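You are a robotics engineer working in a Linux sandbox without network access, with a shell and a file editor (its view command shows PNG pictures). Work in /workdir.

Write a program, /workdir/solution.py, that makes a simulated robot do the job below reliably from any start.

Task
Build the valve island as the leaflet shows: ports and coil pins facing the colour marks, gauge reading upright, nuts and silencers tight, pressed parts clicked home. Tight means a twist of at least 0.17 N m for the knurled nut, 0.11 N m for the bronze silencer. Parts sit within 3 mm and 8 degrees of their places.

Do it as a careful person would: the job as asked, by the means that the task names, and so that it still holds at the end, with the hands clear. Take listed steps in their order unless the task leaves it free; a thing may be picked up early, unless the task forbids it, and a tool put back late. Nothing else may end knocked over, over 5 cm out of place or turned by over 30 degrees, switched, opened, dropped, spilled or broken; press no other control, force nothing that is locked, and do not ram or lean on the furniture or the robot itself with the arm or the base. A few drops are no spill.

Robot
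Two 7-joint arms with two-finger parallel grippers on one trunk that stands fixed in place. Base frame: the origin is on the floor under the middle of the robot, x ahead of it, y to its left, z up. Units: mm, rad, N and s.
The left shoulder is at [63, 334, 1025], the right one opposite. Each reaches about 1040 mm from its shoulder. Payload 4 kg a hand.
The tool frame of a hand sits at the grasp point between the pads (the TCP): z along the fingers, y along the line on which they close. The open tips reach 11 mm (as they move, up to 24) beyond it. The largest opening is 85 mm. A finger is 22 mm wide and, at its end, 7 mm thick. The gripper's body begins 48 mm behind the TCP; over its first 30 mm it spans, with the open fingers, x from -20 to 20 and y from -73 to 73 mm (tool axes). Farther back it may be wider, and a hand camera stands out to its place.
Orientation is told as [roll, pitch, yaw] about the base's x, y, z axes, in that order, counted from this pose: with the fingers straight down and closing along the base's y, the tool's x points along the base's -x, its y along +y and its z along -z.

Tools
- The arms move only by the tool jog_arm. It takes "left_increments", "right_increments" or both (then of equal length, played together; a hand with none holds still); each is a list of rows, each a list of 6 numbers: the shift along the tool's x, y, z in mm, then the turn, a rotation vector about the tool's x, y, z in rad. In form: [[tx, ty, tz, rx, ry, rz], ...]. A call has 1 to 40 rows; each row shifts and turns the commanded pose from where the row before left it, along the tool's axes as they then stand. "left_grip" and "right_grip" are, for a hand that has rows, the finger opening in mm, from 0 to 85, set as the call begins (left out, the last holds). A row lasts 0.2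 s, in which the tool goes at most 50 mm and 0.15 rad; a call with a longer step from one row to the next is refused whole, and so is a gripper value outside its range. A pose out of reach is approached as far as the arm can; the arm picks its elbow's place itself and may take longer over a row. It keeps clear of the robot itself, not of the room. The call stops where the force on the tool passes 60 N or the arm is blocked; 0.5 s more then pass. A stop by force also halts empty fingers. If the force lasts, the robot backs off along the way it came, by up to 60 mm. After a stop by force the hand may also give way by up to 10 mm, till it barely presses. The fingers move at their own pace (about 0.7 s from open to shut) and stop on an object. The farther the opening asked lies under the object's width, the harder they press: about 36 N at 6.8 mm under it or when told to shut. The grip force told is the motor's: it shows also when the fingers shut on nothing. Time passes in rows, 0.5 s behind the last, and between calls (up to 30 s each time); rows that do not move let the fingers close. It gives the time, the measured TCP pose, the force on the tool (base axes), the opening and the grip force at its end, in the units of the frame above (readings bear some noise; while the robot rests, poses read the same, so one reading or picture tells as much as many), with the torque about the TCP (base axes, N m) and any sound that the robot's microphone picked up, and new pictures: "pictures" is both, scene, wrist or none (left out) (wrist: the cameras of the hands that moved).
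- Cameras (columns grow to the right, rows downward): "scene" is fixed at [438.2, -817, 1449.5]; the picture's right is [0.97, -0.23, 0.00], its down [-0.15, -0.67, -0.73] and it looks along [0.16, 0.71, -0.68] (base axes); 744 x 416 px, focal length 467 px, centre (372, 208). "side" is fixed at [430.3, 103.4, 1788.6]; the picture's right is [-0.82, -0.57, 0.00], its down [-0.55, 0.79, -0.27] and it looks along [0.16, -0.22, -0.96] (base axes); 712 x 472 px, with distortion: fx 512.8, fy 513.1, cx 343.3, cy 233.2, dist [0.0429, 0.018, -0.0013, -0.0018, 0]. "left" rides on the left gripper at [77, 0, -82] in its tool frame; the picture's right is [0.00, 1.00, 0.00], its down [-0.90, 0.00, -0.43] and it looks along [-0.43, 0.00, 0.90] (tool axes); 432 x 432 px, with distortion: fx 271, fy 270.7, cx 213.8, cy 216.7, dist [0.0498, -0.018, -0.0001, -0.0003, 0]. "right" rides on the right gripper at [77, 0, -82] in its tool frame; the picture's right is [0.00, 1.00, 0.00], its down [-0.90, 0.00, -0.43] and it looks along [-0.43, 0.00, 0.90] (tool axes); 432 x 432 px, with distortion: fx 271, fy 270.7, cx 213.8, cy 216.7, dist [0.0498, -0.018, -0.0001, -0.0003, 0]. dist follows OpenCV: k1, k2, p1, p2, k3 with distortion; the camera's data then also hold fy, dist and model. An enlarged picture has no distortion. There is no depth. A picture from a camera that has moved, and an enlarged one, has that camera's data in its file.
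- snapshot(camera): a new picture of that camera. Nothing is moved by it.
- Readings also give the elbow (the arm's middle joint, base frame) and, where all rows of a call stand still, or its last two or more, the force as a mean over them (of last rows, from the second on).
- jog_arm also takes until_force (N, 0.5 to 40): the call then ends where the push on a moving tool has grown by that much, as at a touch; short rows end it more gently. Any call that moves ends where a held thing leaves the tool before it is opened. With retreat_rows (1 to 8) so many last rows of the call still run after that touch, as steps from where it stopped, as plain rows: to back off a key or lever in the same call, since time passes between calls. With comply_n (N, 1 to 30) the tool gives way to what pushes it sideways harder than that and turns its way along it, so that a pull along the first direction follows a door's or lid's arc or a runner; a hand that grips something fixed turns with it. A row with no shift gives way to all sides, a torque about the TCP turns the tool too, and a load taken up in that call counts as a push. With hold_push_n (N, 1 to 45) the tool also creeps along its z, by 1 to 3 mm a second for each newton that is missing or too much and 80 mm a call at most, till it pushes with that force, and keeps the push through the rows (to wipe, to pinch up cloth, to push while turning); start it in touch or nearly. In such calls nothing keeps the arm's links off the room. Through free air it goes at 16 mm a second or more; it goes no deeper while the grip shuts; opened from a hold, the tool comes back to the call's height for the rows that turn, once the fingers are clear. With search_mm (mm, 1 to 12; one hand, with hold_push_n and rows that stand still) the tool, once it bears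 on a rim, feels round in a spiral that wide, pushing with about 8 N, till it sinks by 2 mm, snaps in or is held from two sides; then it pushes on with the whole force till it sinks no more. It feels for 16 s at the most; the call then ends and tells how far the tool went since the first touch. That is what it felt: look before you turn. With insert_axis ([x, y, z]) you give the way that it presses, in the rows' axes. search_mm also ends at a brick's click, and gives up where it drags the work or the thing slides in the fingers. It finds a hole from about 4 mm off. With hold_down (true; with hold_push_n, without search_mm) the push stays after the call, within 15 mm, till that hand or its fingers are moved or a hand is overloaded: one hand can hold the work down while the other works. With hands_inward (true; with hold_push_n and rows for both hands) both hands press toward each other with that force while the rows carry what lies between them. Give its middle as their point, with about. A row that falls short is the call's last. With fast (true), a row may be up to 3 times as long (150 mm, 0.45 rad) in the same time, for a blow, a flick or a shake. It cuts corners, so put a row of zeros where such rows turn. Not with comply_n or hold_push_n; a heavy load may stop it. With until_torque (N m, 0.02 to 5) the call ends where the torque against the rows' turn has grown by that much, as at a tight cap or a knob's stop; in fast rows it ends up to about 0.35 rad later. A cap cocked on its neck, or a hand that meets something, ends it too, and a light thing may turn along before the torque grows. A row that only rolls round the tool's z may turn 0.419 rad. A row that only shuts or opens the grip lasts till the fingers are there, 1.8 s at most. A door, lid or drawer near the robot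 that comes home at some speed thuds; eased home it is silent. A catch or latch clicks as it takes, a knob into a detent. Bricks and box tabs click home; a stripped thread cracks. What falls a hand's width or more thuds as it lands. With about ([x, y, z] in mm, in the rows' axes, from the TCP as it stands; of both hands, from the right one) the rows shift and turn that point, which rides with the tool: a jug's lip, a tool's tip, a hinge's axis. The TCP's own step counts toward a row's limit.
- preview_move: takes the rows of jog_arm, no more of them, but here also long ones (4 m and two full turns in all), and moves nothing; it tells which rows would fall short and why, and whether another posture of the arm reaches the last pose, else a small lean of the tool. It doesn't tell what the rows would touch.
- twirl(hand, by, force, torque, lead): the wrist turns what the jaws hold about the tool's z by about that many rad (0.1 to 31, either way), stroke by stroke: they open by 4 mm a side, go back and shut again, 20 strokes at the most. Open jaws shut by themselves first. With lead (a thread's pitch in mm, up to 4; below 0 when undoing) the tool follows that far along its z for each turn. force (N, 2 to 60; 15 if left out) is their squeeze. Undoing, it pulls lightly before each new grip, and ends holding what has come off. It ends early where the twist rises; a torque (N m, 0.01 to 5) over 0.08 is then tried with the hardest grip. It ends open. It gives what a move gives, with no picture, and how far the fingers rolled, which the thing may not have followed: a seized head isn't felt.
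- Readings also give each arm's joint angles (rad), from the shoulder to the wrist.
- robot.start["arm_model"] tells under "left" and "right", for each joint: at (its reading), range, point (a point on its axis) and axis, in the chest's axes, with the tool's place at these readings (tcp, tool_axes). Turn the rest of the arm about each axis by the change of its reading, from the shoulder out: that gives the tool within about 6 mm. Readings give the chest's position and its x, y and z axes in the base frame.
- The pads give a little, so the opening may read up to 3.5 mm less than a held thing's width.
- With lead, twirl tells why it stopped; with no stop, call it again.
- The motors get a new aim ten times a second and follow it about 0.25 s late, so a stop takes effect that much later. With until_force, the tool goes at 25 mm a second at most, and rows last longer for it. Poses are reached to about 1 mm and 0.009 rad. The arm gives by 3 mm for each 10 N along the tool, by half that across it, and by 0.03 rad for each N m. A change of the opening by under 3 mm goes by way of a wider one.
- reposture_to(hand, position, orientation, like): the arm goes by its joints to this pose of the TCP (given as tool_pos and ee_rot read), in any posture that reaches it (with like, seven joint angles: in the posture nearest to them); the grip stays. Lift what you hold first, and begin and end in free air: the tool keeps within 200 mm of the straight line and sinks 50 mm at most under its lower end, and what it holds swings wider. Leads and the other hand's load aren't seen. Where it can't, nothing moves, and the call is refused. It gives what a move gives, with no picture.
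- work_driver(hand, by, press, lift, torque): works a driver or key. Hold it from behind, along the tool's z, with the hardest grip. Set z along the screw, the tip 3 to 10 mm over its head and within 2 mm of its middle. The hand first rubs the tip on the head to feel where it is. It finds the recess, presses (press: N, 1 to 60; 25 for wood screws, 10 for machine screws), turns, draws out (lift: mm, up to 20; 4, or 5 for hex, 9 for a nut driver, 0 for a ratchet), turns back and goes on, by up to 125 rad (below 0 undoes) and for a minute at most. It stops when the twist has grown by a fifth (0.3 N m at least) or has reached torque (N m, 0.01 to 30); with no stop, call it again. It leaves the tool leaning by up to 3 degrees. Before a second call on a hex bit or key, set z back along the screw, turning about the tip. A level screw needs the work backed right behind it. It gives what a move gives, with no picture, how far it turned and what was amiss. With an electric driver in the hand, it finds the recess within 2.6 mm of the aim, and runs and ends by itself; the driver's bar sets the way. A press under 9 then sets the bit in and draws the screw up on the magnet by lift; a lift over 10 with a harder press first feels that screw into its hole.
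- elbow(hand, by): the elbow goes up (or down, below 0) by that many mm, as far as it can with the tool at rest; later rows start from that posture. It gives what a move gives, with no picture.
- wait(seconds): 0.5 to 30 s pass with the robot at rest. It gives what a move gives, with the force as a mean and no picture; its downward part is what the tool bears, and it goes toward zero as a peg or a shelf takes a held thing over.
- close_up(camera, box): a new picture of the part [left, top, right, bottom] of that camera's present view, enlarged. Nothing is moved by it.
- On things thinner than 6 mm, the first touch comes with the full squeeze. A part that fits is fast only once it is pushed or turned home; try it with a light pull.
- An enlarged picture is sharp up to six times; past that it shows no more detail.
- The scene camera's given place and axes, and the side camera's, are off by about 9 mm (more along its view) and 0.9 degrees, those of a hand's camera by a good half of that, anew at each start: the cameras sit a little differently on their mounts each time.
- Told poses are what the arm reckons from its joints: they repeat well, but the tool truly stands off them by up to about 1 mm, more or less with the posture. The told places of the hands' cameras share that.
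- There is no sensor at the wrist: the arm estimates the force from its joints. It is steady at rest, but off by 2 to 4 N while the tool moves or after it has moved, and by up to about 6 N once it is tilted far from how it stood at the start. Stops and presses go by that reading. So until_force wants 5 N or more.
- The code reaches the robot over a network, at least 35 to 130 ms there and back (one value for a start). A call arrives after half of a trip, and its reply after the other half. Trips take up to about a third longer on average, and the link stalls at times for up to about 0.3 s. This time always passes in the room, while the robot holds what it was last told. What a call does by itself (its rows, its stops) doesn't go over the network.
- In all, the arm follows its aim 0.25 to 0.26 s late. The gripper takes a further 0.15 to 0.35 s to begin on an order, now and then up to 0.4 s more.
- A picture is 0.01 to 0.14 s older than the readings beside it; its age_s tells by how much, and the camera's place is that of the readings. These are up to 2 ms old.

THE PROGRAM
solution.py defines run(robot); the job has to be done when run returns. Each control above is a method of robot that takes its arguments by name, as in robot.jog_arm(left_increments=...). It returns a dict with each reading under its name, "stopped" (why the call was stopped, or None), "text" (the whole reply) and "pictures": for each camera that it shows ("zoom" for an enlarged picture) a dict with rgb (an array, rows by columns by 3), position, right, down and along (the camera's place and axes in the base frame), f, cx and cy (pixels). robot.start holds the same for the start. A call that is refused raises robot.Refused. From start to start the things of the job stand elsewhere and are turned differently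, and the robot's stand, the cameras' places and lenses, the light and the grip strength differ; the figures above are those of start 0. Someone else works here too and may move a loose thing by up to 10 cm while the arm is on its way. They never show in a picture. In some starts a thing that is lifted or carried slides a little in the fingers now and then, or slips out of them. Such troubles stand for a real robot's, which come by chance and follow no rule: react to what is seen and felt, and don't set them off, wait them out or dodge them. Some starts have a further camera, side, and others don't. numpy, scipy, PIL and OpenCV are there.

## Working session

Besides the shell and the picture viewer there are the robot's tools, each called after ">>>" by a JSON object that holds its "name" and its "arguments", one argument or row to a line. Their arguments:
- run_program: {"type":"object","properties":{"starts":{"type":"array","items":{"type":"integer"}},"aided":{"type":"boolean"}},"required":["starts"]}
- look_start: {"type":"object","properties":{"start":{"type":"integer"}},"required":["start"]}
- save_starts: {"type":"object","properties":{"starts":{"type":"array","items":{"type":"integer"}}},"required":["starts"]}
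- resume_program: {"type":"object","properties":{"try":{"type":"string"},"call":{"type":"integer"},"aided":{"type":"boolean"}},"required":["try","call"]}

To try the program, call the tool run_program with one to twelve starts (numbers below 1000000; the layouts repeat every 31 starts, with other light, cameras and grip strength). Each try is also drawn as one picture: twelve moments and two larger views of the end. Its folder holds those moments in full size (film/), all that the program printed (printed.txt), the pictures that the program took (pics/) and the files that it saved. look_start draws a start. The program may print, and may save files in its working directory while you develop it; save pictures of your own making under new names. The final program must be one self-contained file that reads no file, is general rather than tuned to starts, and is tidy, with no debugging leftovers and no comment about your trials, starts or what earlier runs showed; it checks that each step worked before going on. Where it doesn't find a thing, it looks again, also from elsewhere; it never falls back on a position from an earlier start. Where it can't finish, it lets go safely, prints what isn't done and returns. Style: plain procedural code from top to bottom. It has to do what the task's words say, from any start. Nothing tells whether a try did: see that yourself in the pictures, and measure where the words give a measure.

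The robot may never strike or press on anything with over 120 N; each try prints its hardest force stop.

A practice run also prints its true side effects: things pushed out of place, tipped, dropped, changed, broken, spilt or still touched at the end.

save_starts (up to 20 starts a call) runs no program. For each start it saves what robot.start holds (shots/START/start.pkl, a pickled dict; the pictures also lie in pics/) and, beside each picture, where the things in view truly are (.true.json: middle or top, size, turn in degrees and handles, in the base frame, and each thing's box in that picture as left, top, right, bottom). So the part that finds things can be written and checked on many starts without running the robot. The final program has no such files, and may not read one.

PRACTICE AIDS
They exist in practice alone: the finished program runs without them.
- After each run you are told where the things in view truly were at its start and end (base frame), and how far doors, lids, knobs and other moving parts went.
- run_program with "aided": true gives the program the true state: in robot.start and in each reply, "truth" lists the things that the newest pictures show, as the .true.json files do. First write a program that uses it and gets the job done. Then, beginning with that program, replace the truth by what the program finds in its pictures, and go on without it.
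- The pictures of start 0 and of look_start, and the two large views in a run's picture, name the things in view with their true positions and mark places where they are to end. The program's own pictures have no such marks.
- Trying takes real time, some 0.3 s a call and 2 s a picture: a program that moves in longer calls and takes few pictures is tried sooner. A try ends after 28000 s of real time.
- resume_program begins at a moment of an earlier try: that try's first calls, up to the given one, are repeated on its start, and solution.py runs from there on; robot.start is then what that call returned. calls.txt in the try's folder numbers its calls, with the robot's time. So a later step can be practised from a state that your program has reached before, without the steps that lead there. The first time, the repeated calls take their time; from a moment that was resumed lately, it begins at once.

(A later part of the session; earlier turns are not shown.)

```bash
cd /workdir && cat src/80_handling.py
```

```text
# ---------------------------------------------------------------- taking and carrying

def feel_way(hand, poses, force, mm=3.0):
    """Moves slowly through the poses, till the push on the tool grows by a force."""
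    return jog(hand, rows_through(hand, poses, mm) + still(1), until_force=force)


def raised(hand, mm):
    return shift(z=mm) @ tool_pose(hand)


def holds(hand, grasp):
    return abs(reading(hand, "width") - grasp["width"]) < 3.5


def let_go(hand, opening, rise):
    set_fingers(hand, opening)
    world["load"] = None
    move(hand, raised(hand, rise), within=25)


def confirm(hand, part):
    """A last look at a part from just above it. Gives how far its pose was off, or None if the plan won't do."""
    kind, middle = part["kind"], centre_of(part)
    picture = photograph(hand, middle, 55)
    screens = picture["fingers"] + screens_near(middle, part)
    spin = 0 if kind in ROUND and abs(part["pose"][2, 2]) > 0.99 else 8
    play = [5, 5, 3 * may_stand_in_hole(kind, part["pose"]), 0, 0, spin]
    pose, edges, share = fit_edges(picture, SOLIDS[kind], part["pose"], screens, shift(*middle), play)
    correction = pose @ inv(part["pose"])
    note("confirm", kind, edges, share, apply(correction, middle) - middle)
    if share < 0.3:
        return np.eye(4)
    if kind in TURNED_OVER and spin:
        other = fit_edges(picture, SOLIDS[kind], pose @ TURNED_OVER[kind], screens, shift(*middle), play)
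        note("way up", edges - other[1])
        if other[1] > max(edges + 0.01, 0.4):
            part["pose"] = other[0]
            return None
    return correction if edges > 0.36 and norm(apply(correction, middle) - middle) < 5 else None


def pick_up(part, leg):
    """Takes a loose part as planned. Tells whether it is in the hand."""
    hand, kind = leg["hand"], part["kind"]
    above = corners_of(solids_of(part))[:, 2].max() - apply(leg["from"], [0, 0, 24])[2] + 18
    map_terrain()
    if not travel(hand, shift(z=above) @ leg["from"], leg["opening"]):
        return False
    correction = confirm(hand, part)
    if correction is None:
        return False
    part["pose"], tool = correction @ part["pose"], correction @ leg["from"]
    for _ in range(2):
        feel_way(hand, [shift(z=max(tool_pose(hand)[2, 3] - tool[2, 3] - 3, 0)) @ tool, tool], 10, 5.0)
        if error_to(hand, tool)[0] < 2.5:
            set_fingers(hand, 0)
            if holds(hand, leg["grasp"]):
                forget(part)
                held = inv(leg["end"]) @ leg["to"] @ twist(untwist(inv(tool) @ tool_pose(hand)) * [1, 0, 1, 0, 1, 0])
                world["load"] = {"hand": hand, "kind": kind, "grasp": leg["grasp"], "held": held}
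                return True
            break
    let_go(hand, leg["opening"], above)
    return False


def nudge(part):
    """Pushes a part that no grasp can reach toward more room."""
    for plan in plan_nudges(part)[:8]:
        hand, above = plan["hand"], shift(z=50) @ plan["from"]
        make_room_for(hand)
        if can_reach(hand, [above, plan["from"], plan["to"]]):
            note("nudge", plan["cost"], plan["push"][:2, 3], plan["from"][:3, 2])
            map_terrain()
            if travel(hand, above, 0):
                feel_way(hand, [plan["from"], plan["to"]], 10, 5.0)
                if error_to(hand, plan["to"])[0] < 10:
                    part["pose"] = plan["push"] @ part["pose"]
                back = shift(*-4 * unit(plan["push"][:3, 3])) @ tool_pose(hand)
                move(hand, back, shift(z=50) @ back, mm=15, within=25)
            return


def load_pose():
    return tool_pose(world["load"]["hand"]) @ inv(world["load"]["held"])


def load_cloud():
    """Points on the held part, in the tool's frame."""
    load = world["load"]
    return apply(inv(load["held"]), np.vstack([body["edges"][::4, :3] for body in SOLIDS[load["kind"]]]))


def carry(pose):
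    """Carries the held part to a pose, at an easy pace. Tells whether it is there, and still in the hand."""
    load = world["load"]
    hand = load["hand"]
    map_terrain()
    way = route(hand, tool_pose(hand), pose @ load["held"], float(reading(hand, "width")), load_cloud())
    return move(hand, *way, mm=30) and holds(hand, load["grasp"])


def sight_load(picture):
    """Finds how the part now sits between the fingers. Tells whether it was made out."""
    load = world["load"]
    kind, pose = load["kind"], load_pose()
    frame = picture["tool"] @ inv(load["grasp"]["tool"]) @ load["grasp"]["axes"]
    frame[:3, 3] = apply(picture["tool"], [0, 0, 12])
    spin = 4 if load["grasp"]["width"] < 10 else 0.5

    def fitted(solids, slide, reaches=(3.0, 1.5, 0.8)):
        slid = slide is not None
        guess = frame @ slide @ inv(frame) @ pose if slid else pose
        play = [3, 0.6, 1.2, 0.5, 4, spin] if slid else [3, 0.6, 0.7, 0.4, 0.6, spin]
        seen, edges, _ = fit_edges(picture, solids, guess, picture["fingers"], frame, play, reaches, FAINT_EDGE / 3)
        doubt = 0.05 * slid + norm(untwist(inv(frame) @ seen @ inv(pose) @ frame) * [0.016, 0, 0.006, 0, 0.25, 0])
        return {"pose": seen, "edges": edges, "doubt": doubt, "merit": edges - doubt}

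    shapes = CLOSE_SHAPES.get(kind, [SOLIDS[kind]])
    fits = [fitted(solids, None, reaches) for solids in shapes for reaches in ((3.0, 1.5, 0.8), (1.0, 0.8))]
    best = max(fits, key=lambda fit: fit["merit"])
    if best["edges"] < 0.7 or best["doubt"] > 0.02:
        slides = [(solids, shift(x, 0, z) @ turn("y", angle)) for solids in shapes
                  for x in (-6, 0, 6) for z in (5, 0, -5, -10) for angle in (-24, -12, 0, 12, 24)]
        slides.sort(key=lambda slide: -fitted(*slide, (3.0,))["merit"])
        best = max([best] + [fitted(*slide) for slide in slides[:10]], key=lambda fit: fit["merit"])
    note("in hand", kind, best["edges"], *np.split(untwist(inv(frame) @ best["pose"] @ inv(pose) @ frame) * [1, 1, 1, 57, 57, 57], 2))
    if best["edges"] < 0.33:
        return False
    load["held"] = inv(best["pose"]) @ picture["tool"]
    return True


def ease_off(hand, free_force):
    """Backs up till the tool no longer presses down."""
    for _ in range(4):
        push = reading(hand, "contact_force")[2] - free_force
        if push < 5:
            break
        jog(hand, rows_through(hand, [raised(hand, 0.35 * push)], 3.0) + still(1))


def put_down(pose, opening):
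    """Stands the held part on the bench."""
    load = world["load"]
    hand, kind = load["hand"], load["kind"]
    if not carry(shift(z=25) @ pose):
        return
    sight_load(photograph(hand, apply(tool_pose(hand), [0, 0, 15]), 55))
    move(hand, shift(z=12) @ pose @ load["held"])
    free_force = reading(hand, "contact_force")[2]
    feel_way(hand, [shift(z=-2) @ pose @ load["held"]], 6, 2.0)
    ease_off(hand, free_force)
    add_part(kind, settled(kind, pose, BENCH_HEIGHT), False)
    let_go(hand, opening, 70)


def add_part(kind, pose, fitted):
    part = {"kind": kind, "pose": pose, "level": apply(pose, corners_of(SOLIDS[kind]))[:, 2].min(),
            "score": 1.0 if fitted else SURE_SCORE, "share": 0.7, "range": 400.0, "fitted": fitted}
    world["parts"].append(part)
    return part


# ---------------------------------------------------------------- fitting

def sight_manifold(picture, hand, place):
    """The manifold's pose as the arm reckons it in its present posture, from what shows round a place."""
    manifold = world["manifold"][hand]
    fitted = [part for part in world["parts"] if part["fitted"]]
    solids = [body for body in LANDMARKS if norm(body["corners"][0, :2] - place[:2]) < 85]
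    for part in fitted:
        if norm(np.subtract(part["place"], place)[:2]) < 85:
            solids += [moved(body, part["place"]) for body in SOLIDS[part["kind"]]]
    screens = picture["fingers"] + placed(SOLIDS[world["load"]["kind"]], load_pose())
    pose, edges, _ = fit_edges(picture, solids, manifold, screens, manifold @ shift(*place),
                               [1.5, 1.5, 0.4, 0, 0, 0.2], (2.5, 1.5, 0.8))
    note("manifold", edges, _, apply(pose, place) - apply(manifold, place))
    return pose if edges > 0.35 else manifold


def is_caught(hand):
    """Whether the held part stays where it is under a light pull."""
    ease_off(hand, world["load"]["free force"])
    before = tool_pose(hand)[2, 3]
    jog(hand, rows_through(hand, [raised(hand, 9)], 3.0) + still(1))
    risen = tool_pose(hand)[2, 3] - before
    note("pull", risen, reading(hand, "contact_force")[2] - world["load"]["free force"])
    if risen < 2:
        jog(hand, rows_through(hand, [raised(hand, -7)], 3.0) + still(1))
    return risen < 2


def lead_in(place):
    """Sets the held part on its pins, stem or port. Gives its goal as the arm reckons it, or None."""
    load = world["load"]
    hand, kind = load["hand"], load["kind"]
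    rim, entered = ENTRY[kind.split()[-1]]
    goal = world["manifold"][hand] @ shift(*place)

    def height():
        return load_pose()[2, 3] - goal[2, 3]

    for _ in range(3):
        aside = apply(turn("z", heading_of(goal @ load["held"])), [-20, 0, 0])
        hover = shift(*aside[:2], rim + 18) @ goal
        map_terrain()
        points = np.vstack([hand_cloud(round(load["grasp"]["width"]))[0], load_cloud()])
        hover = shift(z=max(depth_in_terrain((hover @ load["held"])[None], points, 2)[0] + 5, 0)) @ hover
        if not carry(hover):
            return None
        picture = photograph(hand, apply(tool_pose(hand), [0, 0, 25]), 68)
        if not sight_load(picture):
            return None
        if kind == "gauge":
            load["held"] = inv(read_needle(picture, load_pose())) @ picture["tool"]
        goal = sight_manifold(picture, hand, place) @ shift(*place)
        if not has_room(goal @ load["held"], load["grasp"]["width"]):
            return None
        if not move(hand, *(shift(z=z) @ goal @ load["held"] for z in (height(), rim + 5)), mm=20, within=0.7):
            return None
        load["free force"], world["clicked"] = reading(hand, "contact_force")[2], False
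        note("above", untwist(inv(goal) @ load_pose()))
        feel_way(hand, [raised(hand, -rim - 8)], 6)
        note("touch", untwist(inv(goal) @ load_pose()))
        if height() > entered and holds(hand, load["grasp"]) and not world["clicked"]:
            jog(hand, still(3), hold_push_n=8, search_mm=3, insert_axis=(-tool_pose(hand)[2, :3]).tolist())
            note("search", untwist(inv(goal) @ load_pose()))
        if not holds(hand, load["grasp"]):
            return None
        if kind == "nut" and height() < 3.5:
            # A nut that slides down past the thread's start is upside down.
            load["held"] = TURNED_OVER[kind] @ load["held"]
            move(hand, raised(hand, rim + 15), mm=5, within=25)
            return None
        if height() < entered or world["clicked"] or is_caught(hand):
            return goal
    return None


def bear_down(hand, lowest, free_force):
    """Presses down step by step till a click is heard, the push is hard or the tool is down at a height."""
    for _ in range(8):
        if world["clicked"] or tool_pose(hand)[2, 3] < lowest or reading(hand, "contact_force")[2] > free_force + 32:
            break
        jog(hand, rows_through(hand, [raised(hand, -5)], 2.5) + still(1))
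    note("bear", world["clicked"], tool_pose(hand)[2, 3] - lowest, reading(hand, "contact_force")[2] - free_force)
    ease_off(hand, free_force)


def best_way(tools, costs, present, rise):
    """The hand that best reaches one of several ways through poses, and the index of that way."""
    costs = np.array([costs + strain(hand, tools, rise).sum(0) + 3 * (hand != present) for hand in HANDS])
    hand, index = np.unravel_index(costs.argmin(), costs.shape)
    return HANDS[hand], index


def press_from_above(hand, stack):
    """Presses with shut fingers on the top of a stack of parts, till the lowest clicks home."""
    corners = corners_of([body for part in stack for body in solids_of(part)])
    top = corners[corners[:, 2] > corners[:, 2].max() - 0.5].mean(0)
    choices = [(heading, lean) for heading in range(-90, 91, 15) for lean in (8, 16, 24)]
    tools = np.array([aimed(top, heading, lean) @ shift(9, 0, -fingertip(0)) for heading, lean in choices])
    map_terrain(parts=[part for part in world["parts"] if not any(part is other for other in stack)])
    hand, index = best_way(tools[None], np.minimum(crowding(tools, 0), 20) + np.array(choices)[:, 1] / 10, hand, 30)
    map_terrain(parts=world["parts"] + [{**part, "pose": shift(z=12) @ part["pose"]} for part in stack])
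    make_room_for(hand)
    set_fingers(hand, 0)
    world["clicked"] = False
    if travel(hand, shift(z=25) @ tools[index]):
        free_force = reading(hand, "contact_force")[2]
        feel_way(hand, [shift(z=-2) @ tools[index]], 6)
        bear_down(hand, tools[index][2, 3] - 5, free_force)
        move(hand, raised(hand, 40), mm=15, within=25)


def press_home(goal, opening):
    """Presses the held part till it clicks: in the grip, or else from above with shut fingers."""
    load = world["load"]
    hand = load["hand"]
    bear_down(hand, (goal @ load["held"])[2, 3] - 2, load["free force"])
    let_go(hand, opening, 80)
    if not world["clicked"]:
        press_from_above(hand, [{"kind": load["kind"], "pose": goal}])


def press_back():
    """Presses home anew what was heard to spring from its seat near the hand."""
    hand, spot = world.pop("sprung")
    fitted = [part for part in world["parts"] if part["fitted"]]
    pressed = [part for part in fitted if part["kind"] not in (*THREADS, "coil")]
    for part in sorted(pressed, key=lambda part: norm(part["pose"][:2, 3] - spot[:2]))[:3]:
        press_from_above(hand, [other for other in fitted if norm(np.subtract(other["place"], part["place"])[:2]) < 12])
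        if world["clicked"]:
            return
    world["faults"].append("a part sprang from its seat and did not click home again")


def wrench_pose(seat, thread, heading, height, x=0.0, y=0.0):
    """The tool round a screwed part, with its fingertips at one of the thread's heights."""
    tips = aimed([3 + x, y, thread[height]], 0, thread["lean"])
    return seat @ turn("z", heading) @ tips @ shift(z=-fingertip(24))


def roll_down(hand, seat, thread, heading, rounds):
    """Spins a part down its thread: each pad in turn strokes past it, as a thumb and a finger would."""
    middle = wrench_pose(seat, thread, heading, "rolling")
    move(hand, middle, mm=10, within=1.0)
    lap = [wrench_pose(seat, thread, heading, "rolling", side * x, -4 * side) for side in (1, -1) for x in (-12, 12)]
    for done in range(0, rounds, 8):
        rows = rows_of([middle, *lap * min(rounds - done, 8), middle])
        jog(hand, still(2) + rows + still(1), thread["opening"])
    set_fingers(hand, 33)


def tighten_once(hand, seat, thread, heading):
    """One stroke with the hardest grip. Gives the twists that the part stood fast against.

    Once it no longer turns along, its corners force the pads apart. The twist is then at its
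    height, and is read as what the arm is relieved of on letting go.
    """
    poses = [wrench_pose(seat, thread, heading - angle, "tightening", 1) for angle in range(-STROKE, STROKE + 1, 6)]
    move(hand, poses[0], within=1.0)
    set_fingers(hand, 0)
    least, twists = reading(hand, "width"), []
    for row in rows_of(poses):
        least = min(least, reading(hand, "width"))
        if least < 15 or jog(hand, [row] + still(1))["stopped"]:
            break
        if reading(hand, "width") > least + 0.55:
            loaded = moment_about(hand, seat)
            note("climb", float(least), float(reading(hand, "width")))
            set_fingers(hand, 33)
            twists.append(loaded - moment_about(hand, seat))
            note("twist", twists[-1])
            if twists[-1] > 1.2 * thread["twist"]:
                return twists
            set_fingers(hand, 0)
            least = reading(hand, "width")
    set_fingers(hand, 33)
    return twists


def moment_about(hand, seat):
    arm = tool_pose(hand)[:3, 3] - seat[:3, 3]
    return reading(hand, "moment")[2] + np.cross(arm / 1000, reading(hand, "contact_force"))[2]


def screw_home(hand, thread, seat):
    """Spins a started part down its thread and tightens it. Gives the twist that it stood."""
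    headings = np.arange(-90, 91, 10)
    sweeps = np.array([[wrench_pose(seat, thread, heading + angle, "tightening") for heading in headings]
                       for angle in (-STROKE, 0, STROKE)])
    costs = sum(np.minimum(crowding(poses, 33), 20) for poses in sweeps) + (headings / thread["heading"]) ** 4
    worker, index = best_way(sweeps, costs, hand, 0)
    hand, heading, seat = worker, headings[index], world["manifold"][worker] @ inv(world["manifold"][hand]) @ seat
    ready = wrench_pose(seat, thread, heading, "rolling")
    make_room_for(hand)
    if not (can_reach(hand, [shift(z=35) @ ready, ready]) and travel(hand, shift(z=35) @ ready, 33)
            and move(hand, ready, mm=20)):
        raise RuntimeError("the fingers could not get round a part to screw it down")
    twists, latest = [], []
    for rounds in (thread["rounds"], 3, 3, 3, 0, 6, 0, 12, 0):
        if rounds and not latest:
            roll_down(hand, seat, thread, heading, rounds)
        latest = tighten_once(hand, seat, thread, heading)
        twists += latest
        if max(twists, default=0) > 1.2 * thread["twist"] or len(twists) > 5:
            break
    move(hand, raised(hand, 50))
    return max(twists, default=0)


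def start_thread(hand, seat):
    """Turns the held part into its thread and lets go of it."""
    start = tool_pose(hand)
    jog(hand, rows_of([seat @ turn("z", -angle) @ inv(seat) @ start for angle in np.linspace(0, FIRST_TURN, 7)]))
    ease_off(hand, world["load"]["free force"])
    let_go(hand, 33, 30)


def sits_right(picture, kind, goal, own=None):
    """A part's pose near its goal, or None if it isn't there; and whether that is close enough."""
    middle = apply(goal, middle_of(kind))
    spin = 0 if kind in ROUND else 5
    pose, edges, _ = fit_edges(picture, SOLIDS[kind], goal, picture["fingers"] + screens_near(middle, own),
                               shift(*middle), [2, 2, 1, 1, 1, spin], (3.0, 2.0, 1.0))
    pose = read_needle(picture, pose) if kind == "gauge" else pose
    error = untwist(inv(goal) @ pose)
    note("sits", kind, edges, error[:3], np.degrees(error[3:]))
    return (pose, norm(error[:3]) < 3 and np.degrees(norm(error[3:])) < 6) if edges > 0.35 else (None, False)


def fit_load(place, opening):
    """Fits the held part at its place, lets go and looks at it. Tells whether it is on the island."""
    hand, kind = world["load"]["hand"], world["load"]["kind"]
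    goal = lead_in(place)
    if goal is None:
        return False
    if kind in THREADS:
        start_thread(hand, goal)
        fast = screw_home(hand, THREADS[kind], goal) >= THREADS[kind]["twist"]
    elif kind == "coil":
        fast = False
        ease_off(hand, world["load"]["free force"])
        let_go(hand, opening, 50)
    else:
        press_home(goal, opening)
        fast = world["clicked"]
    hand = working_hand()
    picture = look_at(hand, apply(goal, middle_of(kind)), heading_of(tool_pose(hand)), 180, 55)
    pose, right = sits_right(picture, kind, goal)
    if pose is None and not fast:
        return False
    if kind in THREADS and not fast:
        world["faults"].append(f"a {kind} did not stand the twist asked for")
    elif not (right if kind == "coil" else fast):
        add_part(kind, pose, False)
        return False
    add_part(kind, world["bench"] @ shift(*place), True)["place"] = place
    return True
```

```bash
cd /workdir && cat src/90_job.py; cat dev/lg.sh dev/s2.sh; ls runs | tail -15
```

```text
# ---------------------------------------------------------------- the job

def loose(kind):
    return [part for part in parts_of(kind) if not part["fitted"]]


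def loose_near(kind, spot):
    near = [part for part in loose(kind) if norm(centre_of(part) - spot) < 40]
    return min(near, key=lambda part: norm(centre_of(part) - spot), default=None)


def choose_part(kind, goal):
    """The loose part of a kind that is easiest to bring to the goal."""
    def effort(part):
        legs = plan_legs(part, goal, thorough=False)
        return (legs[0]["cost"] if legs else 20) + 8 * part.get("misses", 0) + 10 * (part["score"] < SURE_SCORE)

    return loose(kind)[0] if len(loose(kind)) == 1 else min(loose(kind), key=effort)


def fetch(part, goal, direct=True):
    """Looks closely at a loose part and picks it up. Gives the plan that it followed, or None."""
    kind, spot, way_up, misses = part["kind"], centre_of(part), part["pose"][:3, 2], part.get("misses", 0)
    legs = plan_legs(part, goal, thorough=False)
    hand = legs[0]["hand"] if legs else HANDS[int(spot[1] < 0)]
    heading = heading_of(legs[0]["from"]) if legs else bearing(hand, spot)
    take_stock(look_at(hand, spot, heading + (0, 40, -40)[misses % 3], own=part))
    spot = centre_of(loose_near(kind, spot) or part)
    take_stock(photograph(hand, spot, 70), anew=spot)
    part = loose_near(kind, spot)
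    if part is None:
        return None
    if kind in TURNED_OVER and part["pose"][:3, 2] @ way_up < -0.5:
        part["pose"] = part["pose"] @ TURNED_OVER[kind]
    part["misses"] = misses + 1
    legs = plan_legs(part, goal, direct=direct)
    skipped = 2 * max(misses - 1, 0)
    for leg in (legs[skipped:] + legs[:skipped])[:15]:
        hand = leg["hand"]
        make_room_for(hand)
        if can_reach(hand, [shift(z=70) @ leg["from"], leg["from"], shift(z=70) @ leg["from"],
                            shift(z=60) @ leg["to"], leg["to"]]):
            note("leg", kind, leg, part)
            return leg if pick_up(part, leg) else None
    nudge(part)
    return None


def clear_hand():
    """Stands a part that is still held on the bench; looks for one that has slipped out."""
    load = world["load"]
    hand, kind = load["hand"], load["kind"]
    if reading(hand, "width") > 4:
        map_terrain()
        spot = min(free_spots(), key=lambda spot: norm(spot - tool_pose(hand)[:2, 3]))
        load["grasp"] = {**load["grasp"], "width": float(reading(hand, "width"))}
        rests = attitudes(kind, True) + [rest for rest in attitudes(kind, False) if tilt_of(rest) > 80]
        rest = max((rest @ spin for rest in rests for spin in symmetries(kind, FINGERS_DOWN)),
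                   key=lambda rest: np.sum(rest[:3, :3] * load_pose()[:3, :3]))
        put_down(settled(kind, shift(*spot) @ rest, BENCH_HEIGHT), load["grasp"]["width"] + 14)
    if world["load"] and reading(hand, "width") > 4:
        raise RuntimeError(f"the {kind} could not be carried on")
    if world["load"]:
        world["load"] = None
        below = np.r_[apply(tool_pose(hand), [0, 0, 15])[:2], BENCH_HEIGHT + 15]
        move(hand, raised(hand, max(900 - tool_pose(hand)[2, 3], 0)), within=25)
        take_stock(look_at(hand, below, bearing(hand, below), 280))


def gets_hemmed_in(part):
    """Whether the parts that are fitted before it would leave the hand much less room to take it."""
    if abs(apply(inv(world["bench"]), centre_of(part))[0]) > 130:
        return False
    last = max(index for index, (kind, _) in enumerate(STEPS) if kind == part["kind"])
    costs = []
    for steps in (STEPS[:last], []):
        map_terrain(parts=[{"kind": kind, "pose": world["bench"] @ shift(*place)} for kind, place in steps])
        costs.append(stances(part["kind"], part["pose"])["cost"].min())
        if costs[0] < 7:
            return False
    return costs[0] > costs[1] + 3


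def bring_forward():
    """Stands such parts in the open as the growing island would put out of reach."""
    for _ in range(6):
        part = next(filter(gets_hemmed_in, world["parts"]), None)
        if part is None:
            break
        leg = fetch(part, world["bench"] @ shift(*dict(STEPS)[part["kind"]]), direct=False)
        if leg:
            put_down(leg["end"], leg["release"])
        if world["load"]:
            clear_hand()
    map_terrain()


def do_step(kind, place):
    """Brings one part to its place and fits it, trying anew after any mishap."""
    goal, searches = world["bench"] @ shift(*place), 0
    for _ in range(12):
        while not loose(kind):
            if searches == 3:
                raise RuntimeError(f"no loose {kind} was found")
            searches += 1
            search_bench(kind)
        leg = fetch(choose_part(kind, goal), goal)
        if leg is None:
            continue
        if not leg["last"]:
            put_down(leg["end"], leg["release"])
        elif fit_load(place, leg["release"]):
            return
        if world["load"]:
            clear_hand()
    raise RuntimeError(f"the {kind} could not be fitted")


def inspect():
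    """Looks the finished island over once more, and notes the parts that are not at their places."""
    for hand, y in (("left", 81), ("left", -27), ("right", -170)):
        manifold = world["manifold"][hand]
        picture = look_at(hand, apply(manifold, [0, y, 30]), 0, 200, 100)
        for part in world["parts"]:
            if part["fitted"] and abs(part["place"][1] - y) < 65:
                if not sits_right(picture, part["kind"], manifold @ shift(*part["place"]), part)[1]:
                    world["faults"].append(f"a {part['kind']} was not seen to sit right")


def withdraw():
    """Stands on the bench whatever is still held, and takes both hands clear."""
    for action in [clear_hand] * bool(world["load"]) + [lambda: park("left"), lambda: park("right")]:
        try:
            action()
        except Exception as trouble:
            print(f"While withdrawing: {trouble}.")


def run(robot):
    world.clear()
    world.update({"robot": robot, "reading": robot.start, "lens": robot.start["pictures"], "manifold": {},
                  "mount error": {hand: np.eye(4) for hand in HANDS}, "parts": [], "load": None, "searches": 0,
                  "clicked": False, "faults": []})
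    steps = list(STEPS)
    try:
        get_bearings()
        bring_forward()
        while steps:
            do_step(*steps[0])
            steps.pop(0)
            if "sprung" in world:
                press_back()
        inspect()
    except Exception as trouble:
        world["faults"].append(str(trouble))
    if steps:
        world["faults"].append("still to be fitted: " + ", ".join(kind for kind, _ in steps))
    withdraw()
    print("Not done: " + "; ".join(world["faults"]) + "." if world["faults"] else "The valve island is built.")
#!/bin/bash
# lg.sh run from to
awk -v a=$2 -v b=$3 '/^  #/{n=substr($1,2)+0} n>=a&&n<=b' runs/$1/log.txt | sed -E 's/ q \[[^]]*\]//; s/[{}]//g; s/'"'"'//g; s/, /,/g' | tr -s ' ' | cut -c1-${4:-230}
#!/bin/bash
r=$1; shift
for s in "$@"; do dev/st.sh $r $s 150 | grep -vE "^ ?#[0-9]+ [a-z]"| sed -E 's/#[0-9]+:pic/p/g; s/>> //'; done
028_start118
028_start98
028_start99
029_start124
029_start125
029_start126
029_start127
029_start128
029_start131
029_start133
029_start134
029_start138
029_start139
029_start144
029_start145
```

```bash
cd /workdir && cat dev/st.sh; cat runs/029_start125/printed.txt | tail -5; dev/lg.sh 029_start125 150 260 170
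```

```text
#!/bin/bash
# st.sh run step [width]: notes and stops of one step
awk -v s="$2" '/^== STEP/{p=($3==s)} p' runs/$1/log.txt | grep -E "^(>>|==)|STOP|close_up" | grep -vE "^>> (above|manifold)" | sed -E 's/ q \[[^]]*\]//; s/\{[^}]*\}//; s/ el [0-9]+//; s/\[.stopped in row ([0-9]+) \([a-z ]*\): (.{22}).*/r\1 \2/; s/ close_up//' | tr -s ' ' | awk '/ pic[0-9]+$/{printf "%s:%s ",$1,$NF;next}{print}' | cut -c1-${3:-150}
Not done: no loose coil was found; still to be fitted: coil, nut, nut, nut, nut, silencer, silencer, gauge, coupling.
t 529 real 843 cpu 136 ['#159 stopped in row 12 (left hand): the held thing left', '5coilx2', '#219 stopped in row 2 (left hand): the held thing left ', '7coilx2']
 #150 look_at/can_reach/in_reach preview_move [every row is in reach]
 #151 look_at/travel/move left: 12,left_grip: 85.0 t 256.4 [625.6,-33.5,844.2] -25/30 F [1.4,0.5,0.2] M -0.37 w 85.3 0.0 el 1276 
 #152 fetch/look_at close_up pic46
 #153 fetch close_up pic47
 #154 fetch/can_reach/in_reach preview_move [every row is in reach]
>> LEG coil left c1.0 w22 o36/36 -25/20>-0/20 [666.4 -53.42 740.1 ] tilt0 score0.54
 #155 pick_up/travel/move left: 3,left_grip: 36.0 t 259.3 [661.7,-51.5,811.2] -25/20 F [-0.1,2.8,1.9] M -0.3 w 35.7 0.1 el 1203 
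 #156 fetch/pick_up/confirm close_up pic48
>> confirm coil 0.67 1.0 [0.2 0.12 0. ]
>> way up 0.1
 #157 fetch/pick_up/feel_way left: 10,until_force: 10 t 262.0 [661.9,-50.8,772.1] -25/20 F [0.7,1.0,0.6] M -0.21 w 35.7 0.0 el 1185 
 #158 fetch/pick_up/set_fingers left: 1,left_grip: 0.0 t 263.4 [662.0,-50.8,772.4] -25/20 F [0.9,0.4,0.9] M -0.21 w 22.1 42.3 el 1185 
 #159 lead_in/carry/move left: 14 t 266.5 [737.0,58.2,881.5] -5/20 F [0.9,1.0,1.9] M -0.28 w 0.0 34.7 el 1228 STOP [heard: thud,thud,stopped in row 12 (left hand): the he
 #160 clear_hand/move left: 2 t 267.4 [736.5,56.9,897.4] -5/20 F [0.8,1.2,0.6] M -0.27 w 0.0 33.4 el 1233 
 #161 look_at/can_reach/in_reach preview_move [every row is in reach]
 #162 look_at/travel/move left: 5,left_grip: 85.0 t 269.3 [697.6,75.8,924.9] -22/30 F [0.7,3.0,2.1] M -0.5 w 85.3 0.0 el 1289 
 #163 clear_hand/look_at close_up pic49
 #164 look_at/can_reach/in_reach preview_move [every row is in reach]
 #165 look_at/travel/move left: 5,left_grip: 85.0 t 272.2 [574.9,41.7,846.3] -8/30 F [1.0,1.7,-0.5] M -0.35 w 85.3 0.0 el 1359 
 #166 fetch/look_at close_up pic50
 #167 fetch close_up pic51
 #168 park/travel/move left: 11 t 278.6 [449.6,399.6,999.7] 0/5 F [2.2,0.8,0.6] M -0.32 w 85.3 0.1 el 1431 
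 #169 fetch/make_room_for/park position: [450.0,400.0,1000.0],like: [-1.1,0.6,-1.5,1.8,0.7,1.3,-0.5],orientation: [0.0,0.1,3.1] t 281.0 [450.0,400.1,999.7] 0/5 F [1.7,0.6
 #170 fetch/can_reach/in_reach preview_move [every row is in reach]
>> LEG coil left c1.2 w22 o36/36 -8/20>-0/20 [619.36 35.26 740.1 ] tilt0 score0.60
 #171 pick_up/travel/move left: 11,left_grip: 36.0 t 284.0 [613.1,34.6,811.7] -8/20 F [0.0,2.6,1.5] M -0.45 w 35.9 0.1 el 1263 
 #172 fetch/pick_up/confirm close_up pic52
>> confirm coil 0.64 1.0 [0.22 0.6 0. ]
>> way up 0.1
 #173 fetch/pick_up/feel_way left: 10,until_force: 10 t 286.8 [614.3,36.5,772.7] -8/20 F [0.1,0.2,1.9] M -0.2 w 35.9 0.0 el 1247 
 #174 fetch/pick_up/set_fingers left: 1,left_grip: 0.0 t 288.1 [614.3,36.6,772.6] -8/20 F [-0.2,0.8,1.4] M -0.22 w 22.1 42.1 el 1247 
 #175 lead_in/carry/move left: 13 t 291.4 [752.8,81.8,898.2] -0/20 F [1.6,1.5,0.8] M -0.33 w 22.1 42.2 el 1233 
 #176 fit_load/lead_in close_up pic53
>> in hand coil 0.62 [1.08 0.28 3.52] [-0.01 0.83 0.09]
>> manifold 0.55 0.81 [-0.6 0.6 0.03]
 #177 fit_load/lead_in/move left: 3 t 293.4 [770.5,82.7,881.3] -0/21 F [0.7,0.1,1.0] M -0.11 w 22.1 42.2 el 1215 
 #178 fit_load/lead_in/move left: 2 t 294.6 [770.4,81.6,881.3] -0/21 F [0.8,0.1,1.7] M -0.07 w 22.1 42.1 el 1214 
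>> above [-0.36 -0.37 46.9 -0. 0. 0. ]
 #179 fit_load/lead_in/feel_way left: 18,until_force: 6 t 298.8 [771.4,81.5,837.1] -0/21 F [-0.8,1.0,1.9] M -0.13 w 22.1 41.3 el 1198 STOP ["stopped in row 18 (left hand)
>> touch [ 0.64 -0.47 2.7 -0. 0. 0. ]
 #180 fit_load/let_go/set_fingers left: 1,left_grip: 36.0 t 299.9 [771.4,81.4,837.0] -0/21 F [-0.6,0.8,1.6] M -0.15 w 35.9 0.0 el 1198 
 #181 fit_load/let_go/move left: 3 t 301.1 [771.4,81.2,887.4] -0/21 F [0.2,0.3,1.1] M -0.43 w 35.9 0.0 el 1218 
 #182 look_at/can_reach/in_reach preview_move [every row is in reach]
 #183 look_at/travel/move left: 3,left_grip: 85.0 t 303.1 [735.7,82.7,889.9] -0/30 F [0.6,1.3,0.6] M -0.39 w 84.8 0.1 el 1273 
 #184 fit_load/look_at close_up pic54
>> sits coil 0.84 [ 0.23 -0.62 1.35] [-0.02 0.22 0.24]
== STEP 6 coil call 184 t 303.1 real 422 parts 16
 #185 park/travel/move left: 11 t 306.7 [450.8,399.7,1001.8] -0/5 F [0.8,1.7,1.0] M -0.34 w 84.8 0.1 el 1392 
 #186 look_at/can_reach/in_reach preview_move [every row is in reach]
 #187 look_at/travel/move right: 20,right_grip: 85.0 t 311.8 [653.6,-274.9,844.1] 104/30 F [1.5,-0.4,-0.4] M 0.05 w 85.3 0.1 el 1075 
 #188 fetch/look_at close_up pic55
 #189 fetch close_up pic56
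 #190 fetch/can_reach/in_reach preview_move [every row is in reach]
>> LEG coil right c3.4 w22 o36/36 104/30>-0/30 [ 642.86 -233.06 740.1 ] tilt0 score0.53
 #191 pick_up/travel/move right: 3,right_grip: 36.0 t 317.6 [645.4,-241.9,809.3] 104/30 F [2.4,0.4,-0.4] M 0.31 w 36.8 0.0 el 1054 
 #192 fetch/pick_up/confirm close_up pic57
>> confirm coil 0.66 1.0 [0.15 0.04 0. ]
>> way up 0.05
 #193 fetch/pick_up/feel_way right: 10,until_force: 10 t 320.4 [645.0,-240.7,770.8] 104/30 F [1.9,0.4,-0.1] M 0.18 w 36.8 0.0 el 1033 
 #194 fetch/pick_up/set_fingers right: 1,right_grip: 0.0 t 321.7 [645.0,-240.7,770.9] 104/30 F [2.4,0.5,-0.3] M 0.22 w 22.1 42.3 el 1034 
 #195 lead_in/carry/move right: 26 t 327.6 [747.2,28.6,896.1] 0/30 F [1.7,-1.6,-1.0] M 0.06 w 22.1 41.8 el 1202 
 #196 fit_load/lead_in close_up pic58
>> in hand coil 0.61 [0.04 0.52 0.07] [-0.04 0.06 -0.01]
>> manifold 0.56 0.63 [ 0.29 -0.13 0.09]
 #197 fit_load/lead_in/move right: 4 t 329.9 [768.0,26.2,882.6] 0/30 F [1.9,-1.5,-0.9] M 0.03 w 22.1 41.8 el 1184 
 #198 fit_load/lead_in/move right: 2 t 330.9 [768.1,28.2,883.4] 0/30 F [1.9,-0.8,-1.1] M -0.02 w 22.1 41.8 el 1184 
 #199 fit_load/lead_in/move right: 2 t 331.9 [767.7,26.5,883.2] -0/30 F [2.2,-0.1,-2.0] M -0.07 w 22.1 42.6 el 1186 
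 #200 fit_load/lead_in/move right: 2 t 332.8 [768.1,28.1,882.8] 0/30 F [1.8,-0.4,-1.9] M 0.01 w 22.1 41.5 el 1183 
 #201 fit_load/lead_in/move right: 2 t 333.8 [768.5,27.0,882.7] 0/30 F [1.4,0.0,-1.3] M -0.02 w 22.1 41.4 el 1182 
>> above [ 0.46 -0.05 46.73 0.01 -0. 0. ]
 #202 fit_load/lead_in/feel_way right: 18,until_force: 6 t 338.0 [767.5,26.9,834.8] 0/30 F [-0.1,-0.2,2.2] M -0.05 w 22.1 41.6 el 1164 
>> touch [-0.54 -0.13 -1.17 0.01 -0. 0. ]
 #203 fit_load/let_go/set_fingers right: 1,right_grip: 36.0 t 339.1 [767.2,26.7,833.3] 0/30 F [0.3,0.0,-0.6] M -0.03 w 35.9 0.1 el 1164 
 #204 fit_load/let_go/move right: 3 t 340.3 [767.1,26.6,883.5] 0/30 F [1.6,0.3,-0.8] M -0.01 w 35.7 0.1 el 1183 
 #205 look_at/can_reach/in_reach preview_move [every row is in reach]
 #206 look_at/travel/move right: 2,right_grip: 85.0 t 342.1 [734.7,27.9,889.9] -0/30 F [1.2,-0.4,0.2] M -0.05 w 85.3 0.1 el 1206 
 #207 fit_load/look_at close_up pic59
>> sits coil 0.8 [-1.57 -0.02 1.44] [0.01 0.27 0.26]
== STEP 7 coil call 207 t 342.1 real 478 parts 16
 #208 park/travel/move right: 13 t 345.6 [451.6,-400.9,1001.1] 0/5 F [0.0,-1.2,-0.1] M -0.04 w 85.3 0.1 el 1330 
 #209 look_at/can_reach/in_reach preview_move [every row is in reach]
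 #210 look_at/travel/move left: 8,left_grip: 85.0 t 348.4 [589.2,179.8,845.1] -16/30 F [0.2,1.1,-0.1] M -0.42 w 84.8 0.1 el 1353 
 #211 fetch/look_at close_up pic60
 #212 fetch close_up pic61
 #213 fetch/can_reach/in_reach preview_move [every row is in reach]
>> LEG coil left c8.8 w22 o36/36 25/20>-90/20 STAGE [629.88 166.48 740.1 ] tilt0 score0.61
 #214 pick_up/travel/move left: 10,left_grip: 36.0 t 358.5 [627.2,164.7,810.0] 25/20 F [0.4,1.2,-0.1] M -0.29 w 35.7 0.1 el 1297 
 #215 fetch/pick_up/confirm close_up pic62
>> confirm coil 0.7 1.0 [-0.51 0.67 0. ]
>> way up 0.09
 #216 fetch/pick_up/feel_way left: 9,until_force: 10 t 361.1 [626.7,165.9,773.5] 25/20 F [1.9,2.3,-1.4] M -0.31 w 35.7 0.2 el 1280 
 #217 fetch/pick_up/set_fingers left: 1,left_grip: 0.0 t 362.4 [626.2,165.9,773.0] 26/20 F [1.9,1.2,-0.4] M -0.34 w 22.5 41.9 el 1280 
 #218 put_down/carry/move left: 26 t 368.3 [606.1,-86.5,798.1] -90/20 F [0.1,0.3,0.7] M -0.27 w 0.0 22.6 el 1132 
 #219 clear_hand/move left: 4 t 369.1 [607.7,-87.5,813.8] -90/21 F [-1.2,0.7,4.1] M -0.3 w 0.0 34.3 el 1144 STOP [stopped in row 2 (left hand): the held thing left the to
 #220 look_at/can_reach/in_reach preview_move [every row is in reach]
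 #221 look_at/travel/move left: 12,left_grip: 85.0 t 372.4 [568.0,-61.7,918.9] -38/29 F [1.9,3.0,-0.1] M -0.58 w 85.3 0.0 el 1320 
 #222 look_at/travel/move left: 2 t 373.4 [567.4,-63.1,924.1] -37/30 F [-0.3,0.5,0.2] M -0.28 w 85.3 0.0 el 1324 
 #223 clear_hand/look_at close_up pic63
 #224 park/travel/move left: 12 t 377.8 [452.1,400.8,1000.5] -0/5 F [1.4,1.9,0.5] M -0.31 w 85.3 0.0 el 1392 
 #225 look_at/can_reach/in_reach preview_move [every row is in reach]
 #226 look_at/travel/move right: 17,right_grip: 85.0 t 382.1 [602.0,-143.8,844.3] 85/30 F [1.8,-0.8,-0.3] M 0.17 w 85.3 0.1 el 1078 
 #227 fetch/look_at close_up pic64
 #228 fetch close_up pic65
 #229 fetch/can_reach/in_reach preview_move [every row is in reach]
>> LEG coil right c1.8 w22 o36/36 85/20>-0/20 [ 604.59 -100.4 740.1 ] tilt0 score0.56
 #230 pick_up/travel/move right: 3,right_grip: 36.0 t 388.1 [604.7,-105.9,811.6] 85/20 F [2.5,-0.9,-1.6] M 0.08 w 35.7 0.0 el 1102 
 #231 fetch/pick_up/confirm close_up pic66
>> confirm coil 0.63 1.0 [0.08 0.31 0. ]
>> way up 0.04
 #232 fetch/pick_up/feel_way right: 10,until_force: 10 t 390.8 [604.6,-105.2,772.0] 85/20 F [1.2,1.3,0.2] M 0.11 w 35.7 0.0 el 1078 
 #233 fetch/pick_up/set_fingers right: 1,right_grip: 0.0 t 392.1 [604.6,-105.4,773.1] 85/20 F [1.3,1.5,-0.2] M 0.11 w 22.1 41.5 el 1079 
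 #234 lead_in/carry/move right: 20 t 396.9 [750.2,-25.3,897.4] 0/20 F [1.1,-0.6,-0.8] M 0.11 w 22.1 41.4 el 1176 
 #235 fit_load/lead_in close_up pic67
>> in hand coil 0.68 [-0.01 0.47 1.56] [-0. 0.48 -0.07]
>> manifold 0.51 0.8 [ 0.09 -0.18 -0.4 ]
 #236 fit_load/lead_in/move right: 4 t 399.2 [770.3,-27.1,883.7] 0/20 F [1.0,0.1,-1.1] M 0.02 w 22.1 41.1 el 1162 
>> above [-0.2 -0.23 47.52 0. 0. -0. ]
 #237 fit_load/lead_in/feel_way right: 18,until_force: 6 t 403.6 [770.8,-26.8,837.2] 0/20 F [1.7,0.3,0.8] M 0.03 w 22.1 42.0 el 1139 STOP ["stopped in row 18 (right hand)
>> touch [ 0.24 0.08 1.01 0. 0. -0. ]
 #238 fit_load/let_go/set_fingers right: 1,right_grip: 36.0 t 404.8 [770.8,-26.8,837.2] 0/20 F [2.0,0.4,0.5] M 0.01 w 35.9 0.1 el 1139 
 #239 fit_load/let_go/move right: 3 t 405.9 [770.6,-26.5,887.7] 0/20 F [1.5,-2.0,-0.8] M 0.0 w 35.9 0.2 el 1164 
 #240 look_at/can_reach/in_reach preview_move [every row is in reach]
 #241 look_at/travel/move right: 3,right_grip: 85.0 t 408.0 [734.3,-26.4,889.5] 0/30 F [1.9,-0.2,-0.1] M -0.03 w 85.3 0.1 el 1205 
 #242 fit_load/look_at close_up pic68
>> sits coil 0.83 [-0.22 0.1 1.51] [-0.14 0.05 -0.02]
== STEP 8 coil call 242 t 408.0 real 584 parts 16
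 #243 survey_views/travel/move right: 4,right_grip: 85.0 t 409.6 [808.9,-111.6,943.9] 0/26 F [0.8,-0.1,-0.9] M 0.06 w 85.3 0.1 el 1195 
 #244 search_bench/survey_views close_up pic69
 #245 survey_views/travel/move right: 7,right_grip: 85.0 t 411.7 [568.1,-111.0,944.4] 0/26 F [2.2,-1.4,0.5] M 0.06 w 85.3 0.2 el 1307 
 #246 search_bench/survey_views close_up pic70
 #247 survey_views/travel/move right: 8,right_grip: 85.0 t 414.0 [568.5,-381.2,944.0] 0/25 F [1.7,-0.4,-0.6] M 0.09 w 85.3 0.0 el 1288 
 #248 search_bench/survey_views close_up pic71
 #249 survey_views/travel/move right: 7,right_grip: 85.0 t 416.1 [808.5,-381.0,943.0] -0/25 F [0.5,-0.8,-0.2] M 0.01 w 85.3 0.0 el 1195 
 #250 search_bench/survey_views close_up pic72
 #251 park/travel/move right: 10 t 442.2 [449.8,-401.8,999.5] 0/5 F [1.5,0.5,-0.7] M 0.08 w 85.3 0.0 el 1312 
 #252 survey_views/travel/move left: 14,left_grip: 85.0 t 445.7 [784.7,-21.1,938.0] -0/33 F [-0.2,2.1,2.6] M -0.38 w 85.3 0.2 el 1227 
 #253 search_bench/survey_views close_up pic73
 #254 survey_views/travel/move left: 6,left_grip: 85.0 t 447.6 [570.3,-20.2,943.8] 0/26 F [0.0,1.3,0.7] M -0.21 w 85.3 0.0 el 1336 
 #255 search_bench/survey_views close_up pic74
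 #256 survey_views/travel/move left: 7,left_grip: 85.0 t 449.7 [570.9,248.3,944.5] -0/25 F [-0.4,1.0,0.0] M -0.36 w 85.3 0.0 el 1390 
 #257 search_bench/survey_views close_up pic75
 #258 survey_views/travel/move left: 7,left_grip: 85.0 t 452.0 [811.4,249.4,943.8] -0/25 F [0.5,0.3,1.2] M -0.24 w 85.3 0.0 el 1252 
 #259 search_bench/survey_views close_up pic76
 #260 survey_views/travel/move left: 7,left_grip: 85.0 t 463.5 [760.5,130.0,944.9] -30/26 F [-0.1,2.4,0.2] M -0.41 w 85.3 0.1 el 1252 
```

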